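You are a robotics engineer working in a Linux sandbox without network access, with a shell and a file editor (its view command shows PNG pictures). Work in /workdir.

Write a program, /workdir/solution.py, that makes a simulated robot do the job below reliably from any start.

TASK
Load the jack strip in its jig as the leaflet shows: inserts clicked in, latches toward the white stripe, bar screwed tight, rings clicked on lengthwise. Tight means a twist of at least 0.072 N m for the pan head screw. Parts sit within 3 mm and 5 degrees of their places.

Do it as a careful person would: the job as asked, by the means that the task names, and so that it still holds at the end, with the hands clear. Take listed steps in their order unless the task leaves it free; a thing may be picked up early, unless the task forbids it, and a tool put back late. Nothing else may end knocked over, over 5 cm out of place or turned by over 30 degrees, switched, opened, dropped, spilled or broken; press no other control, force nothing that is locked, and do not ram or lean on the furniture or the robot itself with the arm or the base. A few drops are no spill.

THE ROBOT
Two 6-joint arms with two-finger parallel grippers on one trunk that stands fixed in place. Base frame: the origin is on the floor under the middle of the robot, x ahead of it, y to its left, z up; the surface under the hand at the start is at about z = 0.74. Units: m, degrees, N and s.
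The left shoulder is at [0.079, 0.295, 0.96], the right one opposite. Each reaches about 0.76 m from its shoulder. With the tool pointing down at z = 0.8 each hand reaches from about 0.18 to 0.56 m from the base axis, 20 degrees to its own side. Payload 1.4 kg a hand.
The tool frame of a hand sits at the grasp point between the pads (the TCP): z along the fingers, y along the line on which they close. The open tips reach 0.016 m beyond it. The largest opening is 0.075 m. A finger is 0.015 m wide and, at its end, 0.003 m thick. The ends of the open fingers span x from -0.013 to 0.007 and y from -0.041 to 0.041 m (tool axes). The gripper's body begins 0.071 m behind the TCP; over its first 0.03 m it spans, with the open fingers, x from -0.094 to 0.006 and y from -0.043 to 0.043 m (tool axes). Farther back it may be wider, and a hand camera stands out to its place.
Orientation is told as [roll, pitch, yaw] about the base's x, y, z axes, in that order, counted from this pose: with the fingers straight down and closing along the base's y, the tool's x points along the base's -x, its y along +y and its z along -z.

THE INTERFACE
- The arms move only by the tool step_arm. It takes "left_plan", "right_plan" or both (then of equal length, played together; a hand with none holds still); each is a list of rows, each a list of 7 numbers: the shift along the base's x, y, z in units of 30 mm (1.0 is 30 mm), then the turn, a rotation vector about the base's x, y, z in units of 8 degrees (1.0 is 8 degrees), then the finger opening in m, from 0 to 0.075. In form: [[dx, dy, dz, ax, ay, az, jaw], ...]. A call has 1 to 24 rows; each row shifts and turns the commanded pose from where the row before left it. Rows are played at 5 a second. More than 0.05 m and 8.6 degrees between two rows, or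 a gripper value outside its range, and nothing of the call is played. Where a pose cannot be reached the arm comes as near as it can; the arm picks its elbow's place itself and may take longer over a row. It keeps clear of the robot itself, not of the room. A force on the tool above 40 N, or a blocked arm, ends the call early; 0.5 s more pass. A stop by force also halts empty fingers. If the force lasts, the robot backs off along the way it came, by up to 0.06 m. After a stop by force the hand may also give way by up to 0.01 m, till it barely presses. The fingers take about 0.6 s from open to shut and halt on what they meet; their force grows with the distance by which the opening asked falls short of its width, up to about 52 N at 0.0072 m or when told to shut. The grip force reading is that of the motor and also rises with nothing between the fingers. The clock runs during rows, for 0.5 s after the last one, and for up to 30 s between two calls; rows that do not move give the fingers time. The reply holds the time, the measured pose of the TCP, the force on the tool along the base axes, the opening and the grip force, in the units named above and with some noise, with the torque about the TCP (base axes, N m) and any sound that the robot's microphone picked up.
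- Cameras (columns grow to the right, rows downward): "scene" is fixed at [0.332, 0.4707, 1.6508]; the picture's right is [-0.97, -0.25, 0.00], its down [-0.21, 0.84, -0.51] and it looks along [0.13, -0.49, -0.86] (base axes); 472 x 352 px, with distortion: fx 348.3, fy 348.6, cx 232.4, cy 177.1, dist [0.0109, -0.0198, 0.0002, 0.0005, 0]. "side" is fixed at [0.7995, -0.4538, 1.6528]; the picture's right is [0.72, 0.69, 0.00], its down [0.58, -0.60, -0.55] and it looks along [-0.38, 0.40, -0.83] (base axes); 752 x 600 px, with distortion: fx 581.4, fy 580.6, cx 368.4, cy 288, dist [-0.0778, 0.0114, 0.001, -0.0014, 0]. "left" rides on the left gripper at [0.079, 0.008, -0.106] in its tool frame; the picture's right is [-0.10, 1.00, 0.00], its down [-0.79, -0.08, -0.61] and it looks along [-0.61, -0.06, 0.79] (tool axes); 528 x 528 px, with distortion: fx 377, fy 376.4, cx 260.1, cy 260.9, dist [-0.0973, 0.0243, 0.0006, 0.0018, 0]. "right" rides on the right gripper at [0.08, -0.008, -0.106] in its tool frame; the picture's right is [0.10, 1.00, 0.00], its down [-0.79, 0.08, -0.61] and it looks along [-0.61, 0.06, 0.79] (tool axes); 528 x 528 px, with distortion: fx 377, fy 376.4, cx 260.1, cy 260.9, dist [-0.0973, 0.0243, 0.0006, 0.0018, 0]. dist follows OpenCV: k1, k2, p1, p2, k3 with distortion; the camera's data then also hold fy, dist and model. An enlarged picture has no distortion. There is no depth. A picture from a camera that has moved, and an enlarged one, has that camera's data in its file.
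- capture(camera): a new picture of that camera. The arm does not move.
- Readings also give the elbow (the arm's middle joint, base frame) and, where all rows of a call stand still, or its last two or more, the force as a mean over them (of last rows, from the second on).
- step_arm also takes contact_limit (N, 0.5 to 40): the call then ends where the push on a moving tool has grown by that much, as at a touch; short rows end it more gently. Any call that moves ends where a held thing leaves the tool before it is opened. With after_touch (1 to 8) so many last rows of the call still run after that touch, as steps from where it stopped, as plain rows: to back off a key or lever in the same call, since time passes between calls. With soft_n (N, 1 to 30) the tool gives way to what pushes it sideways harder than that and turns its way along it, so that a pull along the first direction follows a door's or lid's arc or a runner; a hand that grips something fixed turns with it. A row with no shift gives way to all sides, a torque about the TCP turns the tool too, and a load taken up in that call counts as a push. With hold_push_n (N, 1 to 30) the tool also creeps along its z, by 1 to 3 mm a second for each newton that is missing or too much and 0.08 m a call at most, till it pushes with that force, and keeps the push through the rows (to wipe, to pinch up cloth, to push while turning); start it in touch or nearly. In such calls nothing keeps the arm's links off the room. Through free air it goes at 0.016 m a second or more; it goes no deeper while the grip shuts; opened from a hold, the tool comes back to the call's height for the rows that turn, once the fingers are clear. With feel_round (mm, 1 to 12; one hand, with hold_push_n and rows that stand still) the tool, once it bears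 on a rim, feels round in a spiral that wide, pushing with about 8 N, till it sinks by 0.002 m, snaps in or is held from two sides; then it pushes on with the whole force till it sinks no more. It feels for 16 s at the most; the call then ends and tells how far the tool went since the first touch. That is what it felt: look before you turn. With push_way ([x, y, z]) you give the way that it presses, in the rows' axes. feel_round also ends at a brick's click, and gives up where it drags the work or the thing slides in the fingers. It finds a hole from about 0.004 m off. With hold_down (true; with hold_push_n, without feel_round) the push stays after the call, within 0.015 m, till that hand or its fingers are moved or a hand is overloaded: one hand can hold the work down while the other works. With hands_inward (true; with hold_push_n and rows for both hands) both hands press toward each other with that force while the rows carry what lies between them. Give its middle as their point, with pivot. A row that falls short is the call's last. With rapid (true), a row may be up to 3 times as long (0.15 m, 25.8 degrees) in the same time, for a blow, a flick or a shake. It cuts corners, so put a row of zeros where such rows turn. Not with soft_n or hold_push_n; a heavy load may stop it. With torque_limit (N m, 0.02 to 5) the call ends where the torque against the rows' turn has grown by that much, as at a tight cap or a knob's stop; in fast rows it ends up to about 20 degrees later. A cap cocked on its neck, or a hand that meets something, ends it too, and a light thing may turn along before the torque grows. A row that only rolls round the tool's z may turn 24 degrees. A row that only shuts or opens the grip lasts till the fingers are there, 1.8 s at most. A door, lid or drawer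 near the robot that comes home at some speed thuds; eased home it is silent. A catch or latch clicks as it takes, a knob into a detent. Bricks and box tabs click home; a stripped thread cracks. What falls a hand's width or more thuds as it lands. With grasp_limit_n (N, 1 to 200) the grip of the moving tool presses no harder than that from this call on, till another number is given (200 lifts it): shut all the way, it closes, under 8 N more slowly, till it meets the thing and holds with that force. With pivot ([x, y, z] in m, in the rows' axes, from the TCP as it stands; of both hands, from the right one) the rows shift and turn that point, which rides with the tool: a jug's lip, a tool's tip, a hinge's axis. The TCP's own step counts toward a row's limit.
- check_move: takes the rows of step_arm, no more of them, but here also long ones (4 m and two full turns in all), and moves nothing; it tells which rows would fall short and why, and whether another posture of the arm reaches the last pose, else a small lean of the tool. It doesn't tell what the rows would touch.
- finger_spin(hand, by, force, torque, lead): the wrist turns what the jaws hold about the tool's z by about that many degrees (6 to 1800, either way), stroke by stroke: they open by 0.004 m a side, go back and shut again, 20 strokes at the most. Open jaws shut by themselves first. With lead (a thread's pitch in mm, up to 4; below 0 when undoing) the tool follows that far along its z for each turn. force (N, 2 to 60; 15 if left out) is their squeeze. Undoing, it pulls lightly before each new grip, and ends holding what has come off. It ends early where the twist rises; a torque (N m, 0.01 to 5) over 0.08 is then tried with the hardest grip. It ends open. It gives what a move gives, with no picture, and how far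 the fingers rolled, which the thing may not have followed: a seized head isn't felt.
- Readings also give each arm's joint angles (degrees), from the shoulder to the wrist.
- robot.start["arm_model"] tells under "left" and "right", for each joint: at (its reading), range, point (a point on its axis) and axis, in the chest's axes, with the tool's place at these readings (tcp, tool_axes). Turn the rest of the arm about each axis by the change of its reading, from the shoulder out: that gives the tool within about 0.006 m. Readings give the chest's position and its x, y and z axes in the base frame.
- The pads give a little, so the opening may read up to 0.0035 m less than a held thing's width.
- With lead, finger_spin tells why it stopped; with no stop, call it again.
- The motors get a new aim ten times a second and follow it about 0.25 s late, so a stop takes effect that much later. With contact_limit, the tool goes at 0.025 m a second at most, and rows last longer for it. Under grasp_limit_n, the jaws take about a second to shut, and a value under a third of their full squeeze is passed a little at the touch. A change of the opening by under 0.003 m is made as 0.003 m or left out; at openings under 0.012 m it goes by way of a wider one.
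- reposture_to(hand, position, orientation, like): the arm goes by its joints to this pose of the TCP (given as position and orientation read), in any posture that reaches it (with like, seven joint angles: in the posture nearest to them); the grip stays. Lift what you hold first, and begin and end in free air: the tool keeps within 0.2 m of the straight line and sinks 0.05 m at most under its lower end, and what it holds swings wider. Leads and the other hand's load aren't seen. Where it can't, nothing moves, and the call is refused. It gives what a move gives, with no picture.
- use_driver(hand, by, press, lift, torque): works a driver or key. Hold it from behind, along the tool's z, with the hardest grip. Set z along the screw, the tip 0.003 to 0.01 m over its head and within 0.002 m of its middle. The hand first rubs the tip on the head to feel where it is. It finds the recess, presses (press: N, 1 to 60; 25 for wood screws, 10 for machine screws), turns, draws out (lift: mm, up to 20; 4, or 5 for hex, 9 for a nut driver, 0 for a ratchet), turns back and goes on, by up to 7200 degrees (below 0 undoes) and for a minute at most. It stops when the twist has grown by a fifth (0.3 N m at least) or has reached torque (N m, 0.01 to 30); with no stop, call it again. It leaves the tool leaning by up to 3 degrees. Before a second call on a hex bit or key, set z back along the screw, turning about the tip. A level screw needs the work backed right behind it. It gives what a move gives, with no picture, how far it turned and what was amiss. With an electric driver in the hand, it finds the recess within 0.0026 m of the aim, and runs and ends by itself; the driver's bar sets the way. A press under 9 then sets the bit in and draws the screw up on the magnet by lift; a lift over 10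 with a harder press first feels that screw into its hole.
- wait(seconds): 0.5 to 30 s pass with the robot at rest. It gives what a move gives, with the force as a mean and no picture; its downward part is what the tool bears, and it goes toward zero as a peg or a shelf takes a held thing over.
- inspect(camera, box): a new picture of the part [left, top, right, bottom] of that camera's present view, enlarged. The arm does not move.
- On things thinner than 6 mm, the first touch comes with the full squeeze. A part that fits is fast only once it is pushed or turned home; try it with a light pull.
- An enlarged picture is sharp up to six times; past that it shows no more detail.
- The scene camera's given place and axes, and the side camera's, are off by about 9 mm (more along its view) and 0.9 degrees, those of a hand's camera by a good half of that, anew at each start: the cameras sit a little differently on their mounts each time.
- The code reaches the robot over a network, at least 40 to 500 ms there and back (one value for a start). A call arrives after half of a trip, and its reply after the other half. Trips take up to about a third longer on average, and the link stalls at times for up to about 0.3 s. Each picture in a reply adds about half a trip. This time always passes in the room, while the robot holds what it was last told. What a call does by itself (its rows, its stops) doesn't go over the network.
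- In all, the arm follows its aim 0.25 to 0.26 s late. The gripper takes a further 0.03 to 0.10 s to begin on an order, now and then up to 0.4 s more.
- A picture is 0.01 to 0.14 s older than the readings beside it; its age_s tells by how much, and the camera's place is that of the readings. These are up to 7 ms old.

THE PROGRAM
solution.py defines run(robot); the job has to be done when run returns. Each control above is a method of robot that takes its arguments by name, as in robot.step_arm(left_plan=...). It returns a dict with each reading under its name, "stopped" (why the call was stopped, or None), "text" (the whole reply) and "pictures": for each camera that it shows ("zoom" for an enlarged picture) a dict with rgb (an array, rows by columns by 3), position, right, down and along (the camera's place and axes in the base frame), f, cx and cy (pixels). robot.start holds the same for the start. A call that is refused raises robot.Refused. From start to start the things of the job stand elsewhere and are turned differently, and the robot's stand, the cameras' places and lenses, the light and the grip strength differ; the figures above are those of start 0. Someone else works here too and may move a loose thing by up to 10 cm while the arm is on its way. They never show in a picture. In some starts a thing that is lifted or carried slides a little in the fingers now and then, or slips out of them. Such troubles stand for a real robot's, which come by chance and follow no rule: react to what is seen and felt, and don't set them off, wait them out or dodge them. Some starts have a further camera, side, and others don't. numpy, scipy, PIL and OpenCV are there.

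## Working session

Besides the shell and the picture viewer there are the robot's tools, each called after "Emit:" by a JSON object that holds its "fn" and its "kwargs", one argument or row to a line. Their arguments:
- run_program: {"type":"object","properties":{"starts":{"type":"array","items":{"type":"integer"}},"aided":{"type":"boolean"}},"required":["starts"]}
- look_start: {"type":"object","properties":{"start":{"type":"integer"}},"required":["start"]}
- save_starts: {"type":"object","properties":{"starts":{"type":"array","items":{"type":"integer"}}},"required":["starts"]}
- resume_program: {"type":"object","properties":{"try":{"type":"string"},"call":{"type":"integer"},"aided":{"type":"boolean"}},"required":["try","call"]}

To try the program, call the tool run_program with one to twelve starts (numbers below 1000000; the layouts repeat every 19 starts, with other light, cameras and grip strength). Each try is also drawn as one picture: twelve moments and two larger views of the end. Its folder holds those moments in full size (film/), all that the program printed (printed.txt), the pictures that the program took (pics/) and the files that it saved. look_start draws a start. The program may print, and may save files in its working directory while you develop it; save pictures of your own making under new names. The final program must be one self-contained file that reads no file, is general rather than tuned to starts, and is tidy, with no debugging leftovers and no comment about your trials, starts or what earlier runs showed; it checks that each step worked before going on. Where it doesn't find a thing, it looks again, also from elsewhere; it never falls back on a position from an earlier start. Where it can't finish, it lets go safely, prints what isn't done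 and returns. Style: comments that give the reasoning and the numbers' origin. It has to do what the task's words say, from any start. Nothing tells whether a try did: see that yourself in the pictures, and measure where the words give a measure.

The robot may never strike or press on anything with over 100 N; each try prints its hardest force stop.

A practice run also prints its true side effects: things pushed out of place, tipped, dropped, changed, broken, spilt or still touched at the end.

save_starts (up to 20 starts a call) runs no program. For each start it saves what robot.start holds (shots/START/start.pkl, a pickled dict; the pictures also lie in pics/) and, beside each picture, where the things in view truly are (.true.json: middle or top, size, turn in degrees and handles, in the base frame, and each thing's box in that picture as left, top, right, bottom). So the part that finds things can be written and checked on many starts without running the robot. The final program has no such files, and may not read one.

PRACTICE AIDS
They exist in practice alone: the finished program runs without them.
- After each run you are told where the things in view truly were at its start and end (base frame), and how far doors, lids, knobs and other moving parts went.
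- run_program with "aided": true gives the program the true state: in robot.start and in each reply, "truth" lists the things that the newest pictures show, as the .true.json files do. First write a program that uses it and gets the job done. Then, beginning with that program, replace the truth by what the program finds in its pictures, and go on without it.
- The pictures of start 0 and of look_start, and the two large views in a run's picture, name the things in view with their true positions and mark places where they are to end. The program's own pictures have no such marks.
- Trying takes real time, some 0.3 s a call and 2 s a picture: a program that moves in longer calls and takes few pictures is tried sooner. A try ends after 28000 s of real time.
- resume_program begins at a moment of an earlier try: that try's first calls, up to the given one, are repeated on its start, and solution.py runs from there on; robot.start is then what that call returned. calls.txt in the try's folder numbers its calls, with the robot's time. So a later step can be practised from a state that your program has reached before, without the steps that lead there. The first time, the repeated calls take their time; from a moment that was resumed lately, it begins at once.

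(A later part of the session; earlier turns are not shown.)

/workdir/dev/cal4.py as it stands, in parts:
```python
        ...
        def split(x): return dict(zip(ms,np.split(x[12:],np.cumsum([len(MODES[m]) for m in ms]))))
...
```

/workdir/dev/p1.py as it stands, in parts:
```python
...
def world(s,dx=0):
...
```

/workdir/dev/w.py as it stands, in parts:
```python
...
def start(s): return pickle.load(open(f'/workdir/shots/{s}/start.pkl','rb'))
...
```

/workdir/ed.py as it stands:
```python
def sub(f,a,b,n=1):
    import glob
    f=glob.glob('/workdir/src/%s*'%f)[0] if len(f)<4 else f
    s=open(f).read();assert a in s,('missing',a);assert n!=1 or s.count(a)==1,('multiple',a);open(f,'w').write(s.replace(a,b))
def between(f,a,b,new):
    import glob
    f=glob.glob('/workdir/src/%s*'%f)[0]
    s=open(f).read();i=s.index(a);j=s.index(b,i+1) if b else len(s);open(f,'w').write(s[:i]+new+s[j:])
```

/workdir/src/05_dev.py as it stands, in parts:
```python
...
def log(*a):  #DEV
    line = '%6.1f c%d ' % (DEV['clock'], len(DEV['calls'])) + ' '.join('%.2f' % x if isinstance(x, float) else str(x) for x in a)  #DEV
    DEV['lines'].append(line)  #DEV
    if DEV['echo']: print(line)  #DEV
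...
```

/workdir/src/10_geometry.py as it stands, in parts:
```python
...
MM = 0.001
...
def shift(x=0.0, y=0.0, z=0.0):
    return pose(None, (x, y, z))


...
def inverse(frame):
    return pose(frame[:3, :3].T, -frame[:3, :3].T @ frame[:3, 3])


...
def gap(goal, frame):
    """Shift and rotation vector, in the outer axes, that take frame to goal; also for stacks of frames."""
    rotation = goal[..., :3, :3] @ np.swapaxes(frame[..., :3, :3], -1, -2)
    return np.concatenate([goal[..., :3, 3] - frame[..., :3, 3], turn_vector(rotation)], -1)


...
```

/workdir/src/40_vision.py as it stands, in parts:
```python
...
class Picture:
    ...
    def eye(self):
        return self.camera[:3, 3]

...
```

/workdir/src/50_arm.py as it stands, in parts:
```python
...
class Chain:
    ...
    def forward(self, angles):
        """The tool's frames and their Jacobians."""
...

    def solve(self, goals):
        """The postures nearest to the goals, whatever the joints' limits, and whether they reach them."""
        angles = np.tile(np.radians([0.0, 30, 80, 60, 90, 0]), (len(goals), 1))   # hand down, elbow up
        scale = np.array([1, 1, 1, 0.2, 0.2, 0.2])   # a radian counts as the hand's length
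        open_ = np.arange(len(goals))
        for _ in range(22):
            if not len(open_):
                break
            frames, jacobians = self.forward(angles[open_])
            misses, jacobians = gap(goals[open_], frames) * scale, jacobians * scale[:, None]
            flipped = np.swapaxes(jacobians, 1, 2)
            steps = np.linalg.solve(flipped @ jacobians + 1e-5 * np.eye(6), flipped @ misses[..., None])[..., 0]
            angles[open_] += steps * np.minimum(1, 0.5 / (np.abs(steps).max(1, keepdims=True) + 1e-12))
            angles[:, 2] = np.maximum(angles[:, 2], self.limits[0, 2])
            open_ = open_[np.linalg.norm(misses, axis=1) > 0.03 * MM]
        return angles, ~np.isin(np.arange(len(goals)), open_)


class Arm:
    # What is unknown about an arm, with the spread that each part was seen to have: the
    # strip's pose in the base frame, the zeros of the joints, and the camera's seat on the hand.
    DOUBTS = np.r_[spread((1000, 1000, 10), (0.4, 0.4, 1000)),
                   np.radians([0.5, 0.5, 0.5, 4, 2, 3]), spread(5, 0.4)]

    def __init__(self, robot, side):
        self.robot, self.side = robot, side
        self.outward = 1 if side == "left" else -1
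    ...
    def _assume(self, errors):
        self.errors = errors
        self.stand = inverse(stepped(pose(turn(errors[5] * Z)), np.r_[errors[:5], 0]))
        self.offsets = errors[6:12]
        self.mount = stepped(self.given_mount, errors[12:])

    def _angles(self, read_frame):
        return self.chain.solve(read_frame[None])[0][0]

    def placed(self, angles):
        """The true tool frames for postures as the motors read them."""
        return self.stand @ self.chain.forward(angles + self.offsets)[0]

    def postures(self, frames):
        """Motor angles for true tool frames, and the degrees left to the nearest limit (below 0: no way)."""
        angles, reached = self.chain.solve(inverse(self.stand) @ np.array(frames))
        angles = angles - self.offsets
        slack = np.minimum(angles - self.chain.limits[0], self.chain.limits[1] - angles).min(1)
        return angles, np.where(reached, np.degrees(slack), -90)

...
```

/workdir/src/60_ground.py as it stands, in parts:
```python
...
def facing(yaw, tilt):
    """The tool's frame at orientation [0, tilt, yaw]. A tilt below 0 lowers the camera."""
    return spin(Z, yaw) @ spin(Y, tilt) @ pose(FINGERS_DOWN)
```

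```bash
cd /workdir && cat src/45_colours.py; cat src/20_shapes.py; cat dev/l.sh; cat dev/d.py; cat dev/w.py; cat dev/st.py; ls runs dev
```

```text
# Range of hue in degrees and least saturation of each paint once the light is evened out.
HUES = {"red": (-15, 14, 0.45), "orange": (17, 29, 0.55), "wood": (30, 41, 0.35), "yellow": (43, 60, 0.6),
        "green": (122, 150, 0.4), "blue": (200, 240, 0.4)}


def paint_masks(picture, table_colour):
    """Which pixels show which paint. The table serves as the reference for brightness and colour cast."""
    even = cv2.GaussianBlur(picture.rgb.astype(np.float32), (0, 0), 1) * COLOURS["table"] / table_colour
    hue, saturation, value = np.moveaxis(cv2.cvtColor(even.astype(np.float32), cv2.COLOR_RGB2HSV), -1, 0)
    lit = value > 35
    masks = {paint: ((hue - low) % 360 < high - low) & (saturation > least) & lit
             for paint, (low, high, least) in HUES.items()}
    masks["table"] = (abs(hue - 110) < 30) & (saturation > 0.09) & (saturation < 0.32) & lit
    masks["white"] = masks["steel"] = masks["shiny"] = (saturation < 0.22) & ~masks["table"] & (value > 75)
    return masks


def blobs(picture, mask, height):
    """Middle, length, width (mm) and heading (degrees) of each patch of a mask, taken to lie at a height."""
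    mask = cv2.morphologyEx(mask.astype(np.uint8), cv2.MORPH_OPEN, np.ones((3, 3)))
    mask = cv2.morphologyEx(mask, cv2.MORPH_CLOSE, np.ones((7, 7)))
    for contour in cv2.findContours(mask, cv2.RETR_EXTERNAL, cv2.CHAIN_APPROX_SIMPLE)[0]:
        rim = picture.places(contour[:, 0], height)[:, :2] / MM
        middle, sides, angle = cv2.minAreaRect(rim.astype(np.float32))
        yield np.r_[np.array(middle) * MM, height], max(sides), min(sides), angle + 90 * (sides[0] < sides[1])


def silhouette(picture, things, margin):
    """The pixels that (shape, frame) things cover, widened by margin pixels."""
    mask = np.zeros(picture.rgb.shape[:2], np.uint8)
    for shape, frame in things:
        for piece in shape.pieces:
            corners = np.clip(picture.pixels(carry(frame, piece.points)), -9999, 9999)
            cv2.fillConvexPoly(mask, cv2.convexHull(corners.round().astype(np.int32)), 1)
    return cv2.dilate(mask, np.ones((2 * margin + 1,) * 2)) > 0


def best_fit(picture, shape, guesses, reach, loose, others=(), tries=3):
    """The best fit near any of several rough guesses, each up to reach pixels off."""
    slid = sorted((slide(picture, shape, guess, reach, others) for guess in guesses), key=lambda pair: -pair[1])
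    fits = [Fit(picture, shape, slide(picture, shape, guess, 16, others)[0], loose, others, (16, 8, 4))
            for guess, _ in slid[:tries]]
    return max(fits, key=lambda fit: fit.score)


# ---------------------------------------------------------------------------
# Shapes: unions of convex pieces, given in millimetres
# ---------------------------------------------------------------------------

# Typical colours. They only tell which way the colour should change across an
# edge, so another light or colour cast does no harm.
COLOURS = {
    "table": (118, 135, 114), "black": (55, 55, 58), "white": (215, 215, 210),
    "wood": (185, 145, 85), "blue": (40, 85, 165), "yellow": (190, 160, 30),
    "red": (160, 35, 35), "green": (30, 130, 60), "brass": (165, 130, 45),
    "steel": (155, 153, 152), "orange": (215, 100, 35), "hole": (60, 60, 60),
    "shiny": (150, 150, 150), "recess": (150, 150, 150), "unknown": (110, 110, 110),
}
PAINTS = list(COLOURS)


class Piece:
    """The convex hull of some points, of one colour."""

    def __init__(self, points, paint, edges=True):
        points = np.asarray(points, float) * MM
        hull = ConvexHull(points)
        self.paint = PAINTS.index(paint)
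        self.points = points[hull.vertices]
        self.planes = np.unique(hull.equations.round(7), axis=0)
        self.middle = (points.min(0) + points.max(0)) / 2
        self.radius = np.linalg.norm(points - self.middle, axis=1).max()
        # The hull comes in triangles: only sides between different planes are edges.
        self.edges = [points[np.delete(triangle, corner)]
                      for face, triangle in enumerate(hull.simplices)
                      for corner, other in enumerate(hull.neighbors[face])
                      if edges and other > face
                      and hull.equations[face, :3] @ hull.equations[other, :3] < 0.9999]

    def cast(self, origin, rays):
        slope = rays @ self.planes[:, :3].T + 1e-15
        reach = -(self.planes[:, :3] @ origin + self.planes[:, 3]) / slope
        entries = np.where(slope < 0, reach, -np.inf)
        entry = entries.max(1)
        hit = (entry > 0) & (entry < np.where(slope > 0, reach, np.inf).min(1))
        return np.where(hit, entry, np.inf), self.planes[entries.argmax(1), :3]


class Lettering:
    """White print on the plane z = 0, from a mask whose rows run along x and columns along y."""

    def __init__(self, mask, corner, step):
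        self.paint = PAINTS.index("white")
        self.mask, self.corner, self.step = mask, np.array(corner) * MM, step * MM
        self.height = 0.2 * MM   # the print is on a thin label
        self.edges = []
        for contour in cv2.findContours(mask, cv2.RETR_LIST, cv2.CHAIN_APPROX_NONE)[0]:
            flat = cv2.approxPolyDP(contour, 0.1 / step, True)[:, 0, ::-1] * self.step + self.corner
            loop = np.c_[flat, np.full(len(flat), self.height)]
            self.edges += list(np.stack([loop, np.roll(loop, 1, 0)], 1))
        self.points = np.vstack(self.edges)
        self.middle = self.points.mean(0)
        self.radius = np.linalg.norm(self.points - self.middle, axis=1).max()

    def cast(self, origin, rays):
        reach = (self.height - origin[2]) / (rays[:, 2] + 1e-15)
        cells = ((origin[:2] + reach[:, None] * rays[:, :2] - self.corner) / self.step).round()
        cells = np.clip(cells, 0, np.array(self.mask.shape) - 1).astype(int)
        hit = (reach > 0) & (self.mask[cells[:, 0], cells[:, 1]] > 0)
        return np.where(hit, reach, np.inf), np.tile(Z, (len(rays), 1))


class Shape:
    def __init__(self, pieces):
        self.pieces = pieces
        self.edges = np.array([edge for piece in pieces for edge in piece.edges])
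        self.points = np.vstack([piece.points for piece in pieces])
        self.middles = np.array([piece.middle for piece in pieces])
        self.radii = np.array([piece.radius for piece in pieces])

    def cloud(self, spacing):
        """Points along all edges."""
        return np.vstack([np.linspace(a, b, int(np.linalg.norm(b - a) / spacing) + 2) for a, b in self.edges])

    def cast(self, origin, rays):
        """Distance, paint and face normal where unit rays first meet the shape."""
        distance = np.full(len(rays), np.inf)
        paint = np.zeros(len(rays), int)
        normal = np.zeros((len(rays), 3))
        to_middles = self.middles - origin
        # Only the rays through a piece's bounding ball need the full test.
        passing = (to_middles @ rays.T) ** 2 > ((to_middles ** 2).sum(1) - self.radii ** 2)[:, None]
        for index in np.flatnonzero(passing.any(1)):
            near = np.flatnonzero(passing[index])
            reach, facing = self.pieces[index].cast(origin, rays[near])
            first = reach < distance[near]
            distance[near[first]], normal[near[first]] = reach[first], facing[first]
            paint[near[first]] = self.pieces[index].paint
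        return distance, paint, normal


def block(xs, ys, zs, bevel=0.0):
    """Corner points of a box whose edges are bevelled."""
    corners = np.array(list(itertools.product(xs, ys, zs)), float)
    inward = np.sign(corners.mean(0) - corners) * bevel
    return np.vstack([corners + inward * (1 - axis) for axis in np.eye(3)])


def prism(outline, zs):
    return [(x, y, z) for x, y in outline for z in zs]


def lathe(profile, sides=16, at=(0, 0), phase=0.0):
    """Points of a turned part; profile lists (radius, z)."""
    angles = 2 * np.pi * (np.arange(sides) + phase) / sides
    return [(at[0] + r * np.cos(a), at[1] + r * np.sin(a), z) for r, z in profile for a in angles]


def pierced(xs, ys, at, profile, paint, sides=16, phase=0.0):
    """A plate round a hole, as convex sectors; profile lists the hole's (radius, z)."""
    heights = [min(z for _, z in profile), max(z for _, z in profile)]
    low, high = np.array([min(xs), min(ys)]) - at, np.array([max(xs), max(ys)]) - at
    corners = np.array(list(itertools.product(xs, ys))) - np.array(at, float)
    pieces = []
    for k in range(sides):
        angles = 2 * np.pi * (np.array([k, k + 1]) + phase) / sides
        ways = np.c_[np.cos(angles), np.sin(angles)] + 1e-12
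        rim = [way * np.where(way > 0, high / way, low / way).min() for way in ways]
        rim += [c for c in corners if (np.arctan2(c[1], c[0]) - angles[0]) % (2 * np.pi) < 2 * np.pi / sides]
        wall = [(*(at + r * way), z) for way in ways for r, z in profile]
        pieces.append(Piece(wall + prism(np.add(rim, at), heights), paint))
    return pieces


#!/bin/bash
# l.sh run from to [grep]
awk -v a=$2 -v b=$3 '{c=substr($2,2)+0} c>=a&&c<=b' /workdir/runs/$1/log.txt | grep -E "${4:-.}" | sed -E "s/'stopped in.*//; s/np.float64//g; s/ +/ /g; s/^ ?[0-9.]+ //" | cut -c1-${W:-220}
from w import *
# d.py run cols scale p55[:tag] ...
R=Run(sys.argv[1]);ims=[];k=float(sys.argv[3])
for a in sys.argv[4:]:
    n,_,tag=a.partition(':');n=int(n.lstrip('p'));F=[f for f in R.fits if f['pic']==n and f['tag']!='latch' and (not tag or f['tag']==tag)]
    ims.append(overlay(R.pic(n,not F or F[0]['kind']!='fingers'),[(SHAPES[f['kind']],f['frame']) for f in F[-1:]],k,[(SHAPES[a],b) for f in F[-1:] for a,b in f['others']],spacing=5,text='p%d '%n+' '.join('%s %.2f'%(f['tag'],f['score']) for f in F)))
grid(ims,int(sys.argv[2]));print(ims[0].shape)
import os;os.environ["OMP_NUM_THREADS"]="1";os.environ["OPENBLAS_NUM_THREADS"]="1"
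import sys,glob
for f in sorted(glob.glob('/workdir/src/*.py')): exec(compile(open(f).read(),f,'exec'))
def start(s): return pickle.load(open(f'/workdir/shots/{s}/start.pkl','rb'))
def grid(ims,cols=2,out='/workdir/pics/m.png'):
    ims=list(ims)
    while len(ims)%cols: ims.append(np.zeros_like(ims[0]))
    cv2.imwrite(out,np.vstack([np.hstack(ims[i:i+cols]) for i in range(0,len(ims),cols)]))
def overlay(pic,things,k=1,others=(),spacing=3,text='',gamma=.8):
    im=cv2.resize((255*(pic.rgb[:,:,::-1]/255)**gamma).astype(np.uint8),None,fx=k,fy=k,interpolation=cv2.INTER_CUBIC if k>1 else cv2.INTER_AREA)
    for i,(s,T) in enumerate(things):
        o=Outline(pic,s,T,[t for j,t in enumerate(things) if j!=i]+list(others),spacing=spacing/k)
        for p,b in zip(o.pixels,o.border):
            q=np.round((p+.5)*k-.5).astype(int); im[q[1],q[0]]=(255,0,255) if b else (255,255,0)
    im=np.ascontiguousarray(im[::-1,::-1]);cv2.putText(im,text,(3,14),0,.5,(0,255,255),1);return im
class Run:
    def __init__(s,name):
        s.dir=glob.glob(f'/workdir/runs/{name}')[0];s.D=pickle.load(open(s.dir+'/dev.pkl','rb'));s.fits=s.D['fits']
        s.files=sorted(glob.glob(s.dir+'/pics/*_zoom.png'),key=lambda f:int(os.path.basename(f).split('_')[0]))
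        s.zooms=[i+1 for i,c in enumerate(s.D['calls']) if c[0]=='inspect']
    def rgb(s,call): return cv2.imread(s.files[s.zooms.index(call)])[:,:,::-1].copy()
    def pic(s,n,blind=True):
        p=s.D['pics'][n];q=Picture(dict(p['data'],rgb=s.rgb(p['call'])),p['camera'],[(make_hand(p['opening']),p['tool'])] if blind else []);q.number=n;q.tool=p['tool'];q.opening=p['opening'];return q
    def draw(s,f,k=.7): return overlay(s.pic(f['pic'],f['kind']!='fingers'),[(SHAPES[f['kind']],f['frame'])],k,[(SHAPES[a],b) for a,b in f['others']],text='%s p%d %s %.2f'%(f['tag'],f['pic'],f['kind'],f['score']))
from w import *
import re
R=Run(sys.argv[1]);lo,hi=int(sys.argv[2]),int(sys.argv[3]);yaw=None;last=0;c0=0;out=''
for l in R.D['lines']:
    c=int(l.split()[1][1:])
    m=re.search(r'TRUE pan head screw \[(.*?)\] (\S+) (\S+)',l)
    if m and abs(float(m[1].split(',')[0])-.505)<.01: yaw=float(m[2]);z=m[1].split(',')[2];tl=m[3]
    if not lo<=c<=hi: continue
    if ' stroke ' in l: out='c%d n%d '%(c,c-c0)+str(np.array(re.search(r'\[(.*?)\]',l)[1].split(),float)[:3].round(1));c0=c;last=yaw
    if 'torque_limit' in l: out+=' '+re.search(r'F \[.*jaw \S+ \S+',l)[0]+' STOP'*('stopped' in l)
    if ' turned ' in l: print(re.sub(' +',' ',out+' end'+str(np.array(re.search(r'\[(.*?)\]',l)[1].split(),float).round(1))),'turn',(last-yaw+90)%360-90)
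dev:
ba1.pkl
ba1.py
ba2.pkl
ba2.py
cal1.pkl
cal1.py
cal2.py
cal3.py
cal4.py
cal5.py
col.py
d.py
digits.py
e1.py
e10.py
e11.py
e12.py
e2.py
e3.py
e4.py
e5.py
e6.py
e7.py
e8.py
e9.py
k1.py
k2.py
k3.py
kin.py
l.sh
lib0.py
mfin.py
mfin2.py
mins.py
mrest.py
mstrip.py
p1.py
reach.py
s1.py
s2.py
s3.py
s4.py
s5.py
st.py
t1.py
tex.py
tex0.npy
texts.py
vis.py
w.py

runs:
002_start0
003_start0
004_start1
004_start2
004_start3
005_start5
006_start19
006_start20
006_start21
006_start22
006_start23
006_start24
007_start25
007_start26
008_start25
008_start27
008_start28
009_start25
009_start27
010_start25
010_start27
011_start25
011_start27
012_start25
012_start27
013_start25
013_start27
013_start29
013_start30
014_start25
014_start27
014_start29
015_start25
015_start27
015_start30
016_start25
016_start27
```

View /workdir/start0/pics/000_side.png

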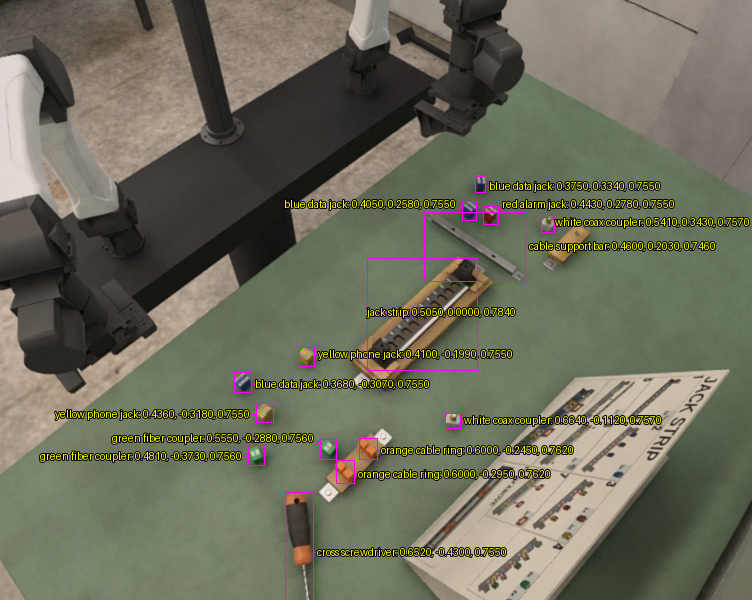

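```bash
cd /workdir/dev && python3 st.py 015_start25 0 2000 | awk 'NR%4==1 || (NR>36 && NR<46)' | cut -c1-170 | head -40; python3 - <<'E'
import re,glob,numpy as np
L=[]
for f in glob.glob('/workdir/runs/01[0-6]*/log.txt'):
    for l in open(f):
        m=re.search(r'mv \w (\d+) \[(.*?)\] lag \[(.*?)\]',l)
        if m and float(m[2].split()[2])>75: L.append(np.array(m[3].split(),float))
L=np.array(L);np.set_printoptions(precision=1,suppress=True);print(len(L));print(np.percentile(L,[1,5,50,95,99],axis=0))
E
grep -h "calib .* 5 " /workdir/runs/01[35]*/log.txt | cut -c1-200
```

```text
c160 n160 [ 0.7 -0.7 -0.6] F [-10.5 3.5 0.4] T [-0.01, 0.11, 0.09] jaw 7.80 46.10 end[ 0.3 -0.6 -0.4 -0. -0.1 0.3] turn 64.0
c191 n8 [ 0. -0. 0.4] F [-10.2 4. 2.1] T [-0.05, -0.06, 0.07] jaw 7.80 46.50 end[-0.2 -1.5 -0.2 -0.1 0.1 0.3] turn 63.0
c226 n10 [1.1 1. 0.3] F [-7.5 5. 6.3] T [-0.03, -0.06, 0.05] jaw 7.80 46.00 end[ 2.9 0.1 -0.4 0.1 -0.5 0.4] turn 65.0
c268 n7 [-0.6 -0.6 0.5] F [-10.3 3.4 0.5] T [-0.01, -0.09, 0.07] jaw 7.80 46.40 end[ 0.5 -0.2 0.6 0.3 -0.3 0.6] turn 63.0
c299 n7 [ 0.7 -0.5 0.7] F [-9.6 4.6 3.4] T [-0.05, 0.04, 0.03] jaw 7.80 46.30 end[ 0.3 0.1 0.4 -0.1 -0.2 0.1] turn 64.0
c342 n9 [0.4 0.4 0.1] F [ 3.6 -0.2 8.4] T [0.16, 0.08, 0.04] jaw 7.80 45.80 end[-0.3 -1.6 0.7 -0.4 0.1 0.2] turn 57.0
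c391 n13 [-1.5 0.4 0.1] F [ 6.2 -1.6 10.2] T [0.27, 0.09, 0.01] jaw 7.80 44.90 end[ 0.5 -0.8 0.7 0. -0.2 0.1] turn 60.0
c437 n7 [-1.2 -0. 0. ] F [-6.9 4. 10.3] T [0.09, 0.05, 0.06] jaw 7.80 27.60 end[ 0. -0.8 -0.2 -0.3 0.4 0.3] turn 55.0
c474 n11 [ 1. -1. -0.] F [ 7.8 -1.5 7.6] T [0.0, 0.1, 0.05] jaw 7.60 24.10 end[ 0.6 -0.2 1. -0.1 -0.1 0. ] turn 65.0
c516 n13 [-1.6 -0.1 -0.7] F [-9.1 3.9 7.2] T [0.03, -0.03, 0.12] jaw 7.30 46.60 end[-1.2 -1.6 0. -0.6 0.3 0.4] turn 13.0
c528 n12 [-1.4 0.2 -0. ] F [-8.6 5.1 6.7] T [0.02, -0.09, 0.14] jaw 7.30 42.60 end[-1.1 -1.3 0.5 -0.4 0.5 0.2] turn 2.0
c540 n12 [-1.3 0.4 -0.2] F [ 7.3 -3. 10.4] T [0.12, 0.05, 0.0] jaw 7.60 26.20 end[-1.4 -1.4 0.6 -0.5 0.3 0.1] turn 1.0
c553 n13 [-1.3 0. -0.1] F [-6.8 3.5 8.3] T [0.08, 0.02, 0.09] jaw 7.30 46.20 end[-1.7 -1.9 -0. -0.4 0.6 0.2] turn 1.0
c564 n11 [-1.2 0.7 -0. ] F [-7. 4.7 8.9] T [0.0, 0.03, 0.1] jaw 7.60 26.40 end[-1.5 -1.3 0.3 -0.5 0.5 0.2] turn 1.0
c574 n10 [-1.5 0.6 -0.3] F [-6.3 5.4 10.5] T [0.07, -0.06, 0.12] jaw 7.30 45.70 end[-0.9 -1.7 0.3 -0.2 0.6 -0. ] turn 1.0
c584 n10 [-1.5 0.5 -0.1] F [ 3.5 0. 12.4] T [0.09, 0.0, 0.09] jaw 7.60 25.70 end[-1.4 -1.5 0.4 -0.6 0.5 -0.1] turn 0.0
c591 n7 [-1.1 0.4 -0.5] F [-6.9 3.3 11.8] T [0.06, 0.02, 0.1] jaw 7.60 24.80 end[-1.9 -1. -0.1 -0.5 0.5 -0. ] turn 0.0
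c604 n13 [-1.8 0.5 -0.2] F [-7.4 4.9 11. ] T [0.03, -0.01, 0.13] jaw 7.60 47.60 end[-1.1 -1.4 0.5 -0.5 0.7 0.2] turn 8.0
c650 n13 [-2. -0.1 -0.1] F [-6.5 4.1 12.9] T [0.01, 0.02, 0.2] jaw 7.60 48.60 end[-1.6 -1.8 0.6 -0.4 0.6 0.6] turn 2.0
926
[[-30.9 -21.1  -6.   -3.3  -1.8 -48. ]
 [-12.4  -3.8  -3.3  -0.8  -0.4  -1.2]
 [  0.   -0.1  -0.1   0.    0.1  -0.1]
 [  4.7   3.2   4.3   0.4   1.    0.8]
 [ 17.9  20.4  23.4   1.7   8.8  26.5]]
  37.9 c17 calib left 5 [495.74   1.34 772.72   0.22   0.3    0.12] [ 0.   -0.27 -0.11  2.72  0.51  1.69] [ -5.47   1.31 -10.17   0.19  -0.1    0.  ] worst 2.00
  40.6 c17 calib left 5 [498.19   0.46 773.52   0.13   0.31   0.27] [ 0.   -0.47  0.05  1.65 -0.69 -1.31] [-7.84 -0.45 10.37 -0.52  0.19 -0.13] worst 2.90
  38.8 c17 calib left 5 [511.89  -0.73 769.36   0.29   0.07  -0.12] [ 0.   -0.19 -0.11 -1.08 -0.06  1.61] [ 3.63 -2.36 -2.45  0.16  0.13 -0.06] worst 1.30
  39.1 c17 calib left 5 [511.18  -0.08 769.81   0.4    0.    -0.6 ] [ 0.   -0.31 -0.03 -1.2  -0.22  0.7 ] [-5.18 -5.72  1.64 -0.18  0.7  -0.22] worst 2.00
  37.5 c17 calib left 5 [497.08   1.23 772.24   0.26   0.18   0.16] [ 0.   -0.07 -0.31  2.63  0.64  1.68] [ -5.43   1.33 -10.24   0.21  -0.05  -0.03] worst 2.40
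  77.9 c34 calib right 5 [515.87  -2.85 769.46  -0.22   0.24  -0.2 ] [ 0.   -0.34 -0.03 -2.17  0.2  -2.  ] [-1.71  0.7   2.81 -0.18 -0.01 -0.09] worst 1.60
  39.4 c17 calib left 5 [498.38   0.03 773.31   0.1    0.27   0.21] [ 0.   -0.45  0.05  1.56 -0.7  -1.37] [-7.81 -0.46 10.35 -0.52  0.2  -0.14] worst 2.70
  80.1 c33 calib right 5 [493.81   2.54 772.57   0.31   0.21  -1.37] [ 0.    0.64 -0.97  4.44  0.22  3.51] [-2.99 -5.93  1.46 -0.27  0.12 -0.14] worst 3.80
  38.2 c17 calib left 5 [509.67   0.44 771.22   0.43   0.1   -0.7 ] [ 0.   -0.54 -0.02 -0.87 -0.3   0.56] [-5.18 -5.77  1.72 -0.2   0.66 -0.25] worst 1.70
  77.9 c33 calib right 5 [489.5   -7.93 771.29  -0.39   0.32  -0.86] [ 0.    0.21 -0.31  5.28  2.96 -0.09] [ 0.45 -2.58 -1.87  0.77  0.11 -0.08] worst 4.00
```

```bash
cd /workdir/dev && cat p1.py; cat ../tr.py; ls ../shots; python3 - <<'E'
import pickle
s=pickle.load(open('/workdir/shots/0/start.pkl','rb'));print(s.keys());print(s['arm_model']['left']['range'])
E
```

```text
from w import *
sys.path.insert(0,'/workdir');from tr import truth
class Rb: pass
def ori(T):
    e=Rotation.from_matrix(T[:3,:3]@FINGERS_DOWN).as_euler('xyz',degrees=True);return '(y%d t%d)'%(round(e[2]),round(e[1]))
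def world(s,dx=0):
    rb=Rb();rb.start=start(s);arms=[Arm(rb,h) for h in('left','right')]
    for a in arms: e=a.expected.copy();e[0]=.505+dx;a._assume(e)
    th=[Thing('strip',np.eye(4)),Thing('holder',shift(.095,.335,TABLE+.0155)),Thing('holder',shift(.095,-.27,TABLE+.012))]
    for t in truth(s):
        n=t['name'];p=shift(t['centre'][0]-.505,t['centre'][1],TABLE)
        if n.split()[0] in INSERT_TOPS: th.append(Thing(n.split()[0],p@spin(Z,t['yaw']+90)))
        if 'bar' in n: th.append(Thing('bar',p@spin(Z,t['yaw']+90)))
        if 'ring' in n: th.append(Thing('ring',p@shift(z=.012)))
        if 'pan' in n: th.append(Thing('screw',p@shift(z=.0198)))
    return arms,th
if __name__=='__main__':
  for s in map(int,sys.argv[2:]):
    arms,th=world(s,float(sys.argv[1])/1e3);print('==',s)
    jobs=[(c,shift(0,PORTS[p]*MM,-NOSE*MM)) for st in INSERT_STEPS for c in st for p in range(10) if LOADING[p]==c]
    jobs+=[('bar',shift(z=POCKET_FLOOR*MM))]+[('screw',shift(0,k*POST*MM,.0453)) for k in(1,-1)]+[('ring',shift(0,k*RING_HOLE*MM,.0463)@spin(Z,90)) for k in(1,-1)]
    for kind,seat in jobs:
        t=max((t for t in th if t.kind==kind and not t.done),key=lambda t:t.frame[1,3]);t0=time.time()
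        g=Ground([o for o in th if o is not t])
        spots=g.roomiest(np.array([(x-.505,y,0) for x in(.34,.3,.38) for y in(0,.04,-.04,.08,-.08)]))[:1]
        stops=[shift(*p)@spin(Z,y)@resting(kind)[0] for p in spots for y in range(0,360,30)] if kind in INSERT_TOPS else [shift(0,k*RING_HOLE*MM,.0463) for k in(1,-1)] if kind=='screw' else []
        R=Route(arms,g,kind,seat,stops);out=''
        for _ in range(4):
            c,a,T,w=R.taking(t.frame,arms);h=inverse(T)@t.frame
            if np.isinf(c): out+=' NONE';break
            t.frame,fin=R.leaving(a,h,w);out+=' %.1f %s w%d %s->%s'%(c,a.side[0],w*1e3,ori(T),ori(t.frame@inverse(h)))
            if fin:break
        t.frame=seat;t.done=True;print(kind,round(seat[1,3]*1e3),out,'| %.0fs'%(time.time()-t0))
import json,glob,sys
def truth(s):
    out={}
    for f in glob.glob(f'/workdir/shots/{s}/pics/*.true.json'):
        for t in json.load(open(f))['things']:
            t=dict(t); t.pop('box',None)
            out[(t['name'],tuple(t.get('centre',t.get('top',[]))))]=t
    return [out[k] for k in sorted(out)]
if __name__=='__main__':
    for s in range(19):
        print('==',s)
        for t in truth(s): print('  ',t['name'],t['centre'],t['size'],t['yaw'],t['tilt'],t['foot_top_z'],t.get('handles',''))
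0
1
10
11
12
13
14
15
16
17
18
2
3
4
5
6
7
8
9
dict_keys(['stopped', 'text', 'clock', 'left_position', 'left_orientation', 'left_contact_force', 'left_ft_torque', 'left_opening', 'left_grasp_force', 'left_joint angles', 'left_elbow', 'right_position', 'right_orientation', 'right_contact_force', 'right_ft_torque', 'right_opening', 'right_grasp_force', 'right_joint angles', 'right_elbow', 'chest position', 'chest axes', 'pictures', 'arm_model'])
[[-148.0, 173.0], [-88.0, 118.0], [0.0, 0.0], [2.0, 175.0], [-88.0, 88.0], [2.0, 178.0], [-118.0, 118.0]]
```

```bash
cd /workdir/dev && for r in 25 27; do python3 st.py 015_start$r 0 2000 | sed -E 's/ n[0-9]+ \[.*T \[[^,]*,[^,]*, / /; s/\] jaw//; s/ end\[.*\] turn/ t/; s/0 / /g' | tr '\n' '|' | cut -c1-2600; echo; echo; done
```

```text
c16 0.09 7.8 46.1 t 64.0|c168 0.1 7.8 46.1 t 65.0|c175 0.08 7.8 46.1 t 64.0|c183 0.04 7.8 46.1 t 65.0|c191 0.07 7.8 46.5 t 63.0|c198 0.09 7.8 27.0 t 61.0|c207 0.1 7.8 46.0 t 64.0|c216 0.1 7.8 46.6 t 63.0|c226 0.05 7.8 46.0 t 65.0|c239 0.11 7.8 26.5 t 65.0|c248 0.12 7.8 46.1 t 65.0|c261 0.04 7.8 45.4 t 61.0|c268 0.07 7.8 46.4 t 63.0|c276 0.06 7.8 47.1 t 64.0|c283 0.1 7.8 46.2 t 61.0|c292 0.06 7.8 26.9 t 55.0|c299 0.03 7.8 46.3 t 64.0|c31 0.1 7.8 46.8 t 64.0|c322 0.09 7.8 45.6 t 62.0|c333 0.11 7.8 46.0 t 65.0|c342 0.04 7.8 45.8 t 57.0|c353 0.07 7.8 27.2 t 47.0|c366 0.05 7.8 45.3 t 63.0|c378 0.04 7.8 46.1 t 62.0|c391 0.01 7.8 44.9 t 60.0|c404 0.11 7.8 45.4 t 62.0|c417 0.06 7.8 45.6 t 59.0|c43 0.02 7.8 45.2 t 57.0|c437 0.06 7.8 27.6 t 55.0|c444 0.1 7.8 45.9 t 67.0|c453 0.06 7.8 45.9 t 62.0|c463 0.07 7.8 45.9 t 63.0|c474 0.05 7.6 24.1 t 65.0|c483 0. 7.8 27.7 t 65.0|c493 0.07 7.6 24.7 t 65.0|c503 0.09 7.8 25.9 t 39.0|c516 0.12 7.3 46.6 t 13.0|c528 0.14 7.3 42.6 t 2.0|c54 0. 7.6 26.2 t 1.0|c553 0.09 7.3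 46.2 t 1.0|c564 0.1 7.6 26.4 t 1.0|c574 0.12 7.3 45.7 t 1.0|c584 0.09 7.6 25.7 t 0.0|c591 0.1 7.6 24.8 t 0.0|c604 0.13 7.6 47.6 t 8.0|c617 0.09 7.8 26.0 t 1.0|c63 0.09 7.6 47.9 t 2.0|c637 0.06 7.8 28.2 t 0.0|c65 0.2 7.6 48.6 t 2.0|c662 0.12 7.8 26.0 t 0.0|c674 0.14 7.6 48.8 t 2.0|c681 0.15 7.6 48.3 t 2.0|


c158 0.09 7.7 45.6 t 59.0|c166 0.02 7.8 46.2 t 60.0|c174 0.05 7.7 46.6 t 60.0|c183 0.03 7.7 46.5 t 59.0|c19 0.04 7.8 46.4 t 59.0|c197 0.07 7.8 45.8 t 59.0|c205 0.07 7.7 46.3 t 59.0|c212 0.11 7.8 45.8 t 59.0|c223 0.09 7.7 46.2 t 59.0|c23 0.06 7.7 46.5 t 60.0|c239 0.08 7.7 46.4 t 59.0|c249 0.09 7.8 47.1 t 59.0|c26 0.04 7.7 46.2 t 58.0|c27 0.12 7.8 46.4 t 58.0|c278 0.07 7.8 45.3 t 68.0|c289 0.09 7.7 46.0 t 59.0|c298 0.08 7.8 46.0 t 59.0|c307 -0.05 7.8 45.0 STOP t 28.0|c314 0.07 7.8 46.9 t 59.0|c322 0.04 7.8 45.8 t 59.0|c33 0.06 7.7 46.5 t 59.0|c338 0.06 7.8 45.8 t 59.0|c347 0.07 7.8 45.3 t 59.0|c357 0.06 7.8 45.7 t 58.0|c365 0.06 7.8 46.0 t 59.0|c374 0.05 7.8 45.5 t 59.0|c381 0.05 7.8 46.1 t 59.0|c392 0.06 7.7 46.5 t 56.0|c40 -0.05 7.8 25.0 STOP t -2.0|c407 0.05 7.7 45.1 t 54.0|c414 0.08 7.8 46.0 t 60.0|c421 0.07 7.8 46.0 t 61.0|c428 0.04 7.7 46.0 t 59.0|c435 -0.06 7.7 25.2 STOP t 0.0|c442 -0.02 7.7 25.9 STOP t 0.0|c506 0.06 7.6 46.8 t 64.0|c514 0.06 7.8 43.8 t 65.0|c524 0. 7.8 46.6 t 64.0|c531 0.02 7.8 46.2 t 64.0|c541 0.04 7.8 46.1 t 65.0|c554 0.08 7.7 45.5 t 58.0|c567 0.08 7.8 44.7 t 70.0|c58 0.07 7.7 45.9 t 0.0|c593 0.1 7.8 45.5 t 55.0|c606 0.03 7.7 45.7 t 1.0|c619 0.06 7.7 45.5 t 68.0|c632 0.05 7.8 45.0 t 64.0|c645 0.12 7.7 45.3 t 60.0|c658 0.07 7.8 46.0 t 64.0|c671 0.12 7.8 45.6 t 71.0|c684 0.13 7.8 45.3 t 63.0|c697 0.14 7.7 46.1 t 68.0|c708 0.06 7.7 46.5 t 65.0|c715 0.07 7.8 46.3 t 64.0|c722 0.05 7.7 46.6 t 64.0|c735 0.02 7.8 45.7 t 66.0|c743 0.03 7.8 45.8 t 65.0|c756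 0.1 7.8 45.8 t 71.0|c769 0.08 7.7 45.3 t 69.0|c782 0.14 7.8 45.0 t 52.0|c795 0.08 7.8 45.0 t 62.0|c808 0.07 7.3 44.5 t 46.0|c821 0.1 7.8 46.4 t 52.0|c834 0.1 7.6 45.4 t -28.0|c847 -0.04 7.6 42.4 STOP t 51.0|c86 0.14 7.7 45.1 STOP t 15.0|c868 0.05 7.7 46.5 t -44.0|c881 0.04 7.7 46.1 t 66.0|c89 0.04 7.8 46.8 t 0.0|c903 0.04 7.7 46.2 t 73.0|c912 0.04 7.8 46.5 t 64.0|c925 0.04 7.8 44.9 t -80.0|c936 0.03 7.7 46.6 t 65.0|c949 0.04 7.8 44.8 t 58.0|c962 0.03 7.8 45.1 t 64.0|c975 0.05 7.7 46.3 t 62.0|c988 0.04 7.7 46.9 t 63.0|c1001 0.06 7.8 46.2 t 64.0|c1012 0.06 7.4 48.7 t 64.0|c1019 0.04 7.8 43.6 t 65.0|c1029 0.05 7.7 47.0 t 66.0|c104 0.02 7.8 46.4 t 65.0|c1049 0.07 7.7 47.8 t 64.0|c1061 0.02 7.7 45.9 t 65.0|c1074 0.04 7.4 48.1 t 67.0|c1084 0.04 7.3 46.4 t 64.0|c1097 0.04 7.4 46.0 t 64.0|
```

```bash
cd /workdir && git status 2>/dev/null | head -3; cp -r src old/src2; python3 - <<'E'
from ed import *
between('50','    def solve(self, goals):','class Arm:','''    def solve(self, goals, limits):
        """The postures within limits that come nearest to the goals, and whether they reach them."""
        angles = np.tile(np.radians([0.0, 30, 80, 60, 90, 0]), (len(goals), 1))   # hand down, elbow up
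        scale = np.array([1, 1, 1, 0.2, 0.2, 0.2])   # a radian counts as the hand's length
        open_ = np.arange(len(goals))
        for _ in range(24):
            if not len(open_):
                break
            now = angles[open_]
            frames, jacobians = self.forward(now)
            misses = (gap(goals[open_], frames) * scale)[..., None]
            slopes = np.swapaxes(jacobians, 1, 2) * scale
            slopes *= np.where((slopes @ misses)[..., 0] > 0, now < limits[1], now > limits[0])[..., None]
            # Damping that grows with the miss keeps the search calm where a goal is out of reach.
            damping = (1e-5 + 0.05 * (misses ** 2).sum(1, keepdims=True)) * np.eye(6)
            steps = np.linalg.solve(slopes @ np.swapaxes(slopes, 1, 2) + damping, slopes @ misses)[..., 0]
            steps *= np.minimum(1, 0.5 / (np.abs(steps).max(1, keepdims=True) + 1e-12))
            angles[open_] = np.clip(now + steps, *limits)
            open_ = open_[np.linalg.norm(misses, axis=(1, 2)) > 0.03 * MM]
        return angles, ~np.isin(np.arange(len(goals)), open_)


''')
sub('50',"return self.chain.solve(read_frame[None])[0][0]","return self.chain.solve(read_frame[None], self.chain.limits + [[-0.2], [0.2]])[0][0]   # soft joints overshoot")
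sub('50',"self.chain.solve(inverse(self.stand) @ np.array(frames))","self.chain.solve(inverse(self.stand) @ np.array(frames), self.chain.limits + self.offsets)")
E
cd dev && cat > k4.py <<'E'
from p1 import *
arms,th=world(0,0.01);a=arms[0]
rng=np.random.default_rng(0);q=rng.uniform(*a.chain.limits,(20000,6));q[:,0]=rng.uniform(-1.3,1.3,len(q));F=a.placed(q)
ok=(F[:,2,2]<-.45)&(F[:,2,3]>-.03)&(F[:,2,3]<.25)&(F[:,0,3]>-.3);F=F[ok];q=q[ok];t=time.time();s,sl=a.postures(F);print(len(F),(sl>-1).mean(),(abs(s-q).max(1)<.02).mean(),time.time()-t)
print(np.degrees(q[sl<-1][:8]).round())
for z in range(40,240,25):
  for yaw in (30,0,-60):
    T=shift(0,.112,z*MM)@facing(yaw,0);s,sl=a.postures([T]);print(z,yaw,sl.round(),(gap(a.placed(s)[0],T)*U).round(1),end=' | ')
  print()
E
python3 k4.py
```

```text
1147 0.997384481255449 0.997384481255449 0.02636551856994629
[[ -67.  -15.  150.   84.   36.   93.]
 [ -71.   40.  121.   65.   50.  106.]
 [  67.   36.   88.   14.   62. -107.]]
40 30 [12.] [-0.  0. -0. -0. -0.  0.] | 40 0 [-90.] [-49.4  18.6 -59.    4.8  12.6   0. ] | 40 -60 [0.] [-0.  0. -0. -0. -0. -0.] | 
65 30 [6.] [-0.  0. -0. -0. -0.  0.] | 65 0 [-90.] [-4.   1.5 -1.  -0.5 -1.3  0.1] | 65 -60 [-90.] [-1.8  0.9 -0.5 -0.3 -0.6 -0.1] | 
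90 30 [-90.] [-1.3  0.4 -0.5 -0.2 -0.5  0.1] | 90 0 [-90.] [-6.4  2.4 -1.9 -0.8 -2.1  0.2] | 90 -60 [-90.] [-4.2  2.  -1.3 -0.6 -1.4 -0.2] | 
115 30 [-90.] [-4.2  1.4 -1.9 -0.6 -1.6  0.2] | 115 0 [-90.] [-8.9  3.4 -3.4 -1.3 -3.1  0.2] | 115 -60 [-90.] [-6.5  3.1 -2.9 -1.1 -2.5 -0.3] | 
140 30 [-90.] [-7.3  2.4 -3.9 -1.2 -3.   0.4] | 140 0 [-90.] [-11.5   4.3  -5.8  -1.8  -4.5   0.3] | 140 -60 [-90.] [-9.3  4.4 -5.  -1.6 -3.9 -0.4] | 
165 30 [-90.] [-10.5   3.5  -6.6  -1.9  -4.6   0.6] | 165 0 [-90.] [-14.6   5.5  -8.7  -2.5  -6.    0.4] | 165 -60 [-90.] [-12.3   5.9  -7.8  -2.2  -5.4  -0.5] | 
190 30 [-90.] [-13.8   4.6 -10.   -2.6  -6.3   0.7] | 190 0 [-90.] [-17.8   6.6 -12.2  -3.2  -7.7   0.5] | 190 -60 [-90.] [-15.4   7.4 -11.3  -2.9  -7.1  -0.7] | 
215 30 [-90.] [-17.    5.6 -13.9  -3.4  -8.1   1. ] | 215 0 [-90.] [-21.    7.8 -16.3  -4.   -9.5   0.6] | 215 -60 [-90.] [-18.4   8.9 -15.3  -3.6  -9.   -0.8] | 
```

```bash
cd /workdir && python3 - <<'E'
from ed import *
between('50','            slopes *= np.where(','            steps *= np.minimum','''            # Damping that grows with the miss keeps the search calm where a goal is out of reach.
            damping = (1e-5 + 0.05 * (misses ** 2).sum(1, keepdims=True)) * np.eye(6)
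            for _ in range(2):   # the second time without the joints that would pass their limits
                steps = np.linalg.solve(slopes @ np.swapaxes(slopes, 1, 2) + damping, slopes @ misses)[..., 0]
                slopes *= np.where(steps > 0, now < limits[1], now > limits[0])[..., None]
''')
E
cd dev && cat >> k4.py <<'E'
G=np.array([shift(0,.112,z*MM)@facing(y,0) for z in range(30,200,3) for y in range(-60,100,5)]);s,sl=a.postures(G);print(abs(gap(a.placed(s),G)*U).max(0))
for dx in (-.02,0,.01,.02,.03):
  for off in (-5,0,5):
    arms,th=world(0,dx);a=arms[0];e=a.errors.copy();e[9]=np.radians(off);a._assume(e)
    print(dx,off,end=' ')
    for z in (56,72):
        ys=np.arange(-180,180,5);ok=a.postures([shift(0,.112,z*MM)@facing(y,0) for y in ys])[1]>2;d=np.diff(np.r_[0,ok,0]);print([(int(ys[i]),int(ys[j-1])) for i,j in zip(np.flatnonzero(d>0),np.flatnonzero(d<0))],end=' ')
    print()
E
python3 k4.py | (head -5; tail -16)
```

```text
1147 0.997384481255449 0.997384481255449 0.030666589736938477
[[ -67.  -15.  150.   84.   36.   93.]
 [ -71.   40.  121.   65.   50.  106.]
 [  67.   36.   88.   14.   62. -107.]]
40 30 [12.] [-0.  0. -0. -0. -0.  0.] | 40 0 [-90.] [-2.1  0.8 -0.4 -0.3 -0.7  0. ] | 40 -60 [0.] [-0.  0. -0. -0. -0. -0.] | 
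```

```bash
cd /workdir/dev && python3 k4.py > /tmp/o.txt; tail -16 /tmp/o.txt; grep -h "calib .* 5 " /workdir/runs/0*/log.txt | awk '{print $4,$6,$7}' | tr -d '[' | sort -k2 -n | awk '{printf "%s %d, ",substr($1,1,1),$2}'
```

```text
[37.22 11.96 16.74  4.38 10.58  2.24]
-0.02 -5 [(-140, 95)] [(-140, 95)] 
-0.02 0 [(-140, 95)] [(-140, 95)] 
-0.02 5 [(-140, 95)] [(-140, 95)] 
0 -5 [(-140, -55), (10, 95)] [(-140, -70), (25, 95)] 
0 0 [(-140, -45), (0, 95)] [(-140, -60), (10, 95)] 
0 5 [(-140, -45), (0, 95)] [(-140, -60), (10, 95)] 
0.01 -5 [(-140, -75), (30, 95)] [(-140, -85), (40, 95)] 
0.01 0 [(-140, -70), (25, 95)] [(-140, -75), (30, 95)] 
0.01 5 [(-140, -70), (25, 95)] [(-140, -75), (30, 95)] 
0.02 -5 [(-140, -90), (45, 95)] [(-140, -100), (55, 95)] 
0.02 0 [(-140, -85), (40, 95)] [(-140, -90), (45, 95)] 
0.02 5 [(-140, -85), (40, 95)] [(-140, -90), (45, 95)] 
0.03 -5 [(-140, -100), (60, 95)] [(-140, -110), (65, 95)] 
0.03 0 [(-140, -100), (55, 95)] [(-140, -105), (60, 95)] 
0.03 5 [(-140, -100), (55, 95)] [(-140, -105), (60, 95)] 
r 489, r 493, r 493, r 493, r 493, r 494, r 494, l 495, l 495, l 495, l 495, l 495, r 496, l 496, l 496, l 496, r 497, l 497, l 497, l 498, l 498, l 498, l 498, l 498, l 498, l 498, l 504, l 509, l 511, l 511, l 511, r 512, r 514, r 515, r 516, r 516, r 516, r 516, r 516, l 520, 
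```

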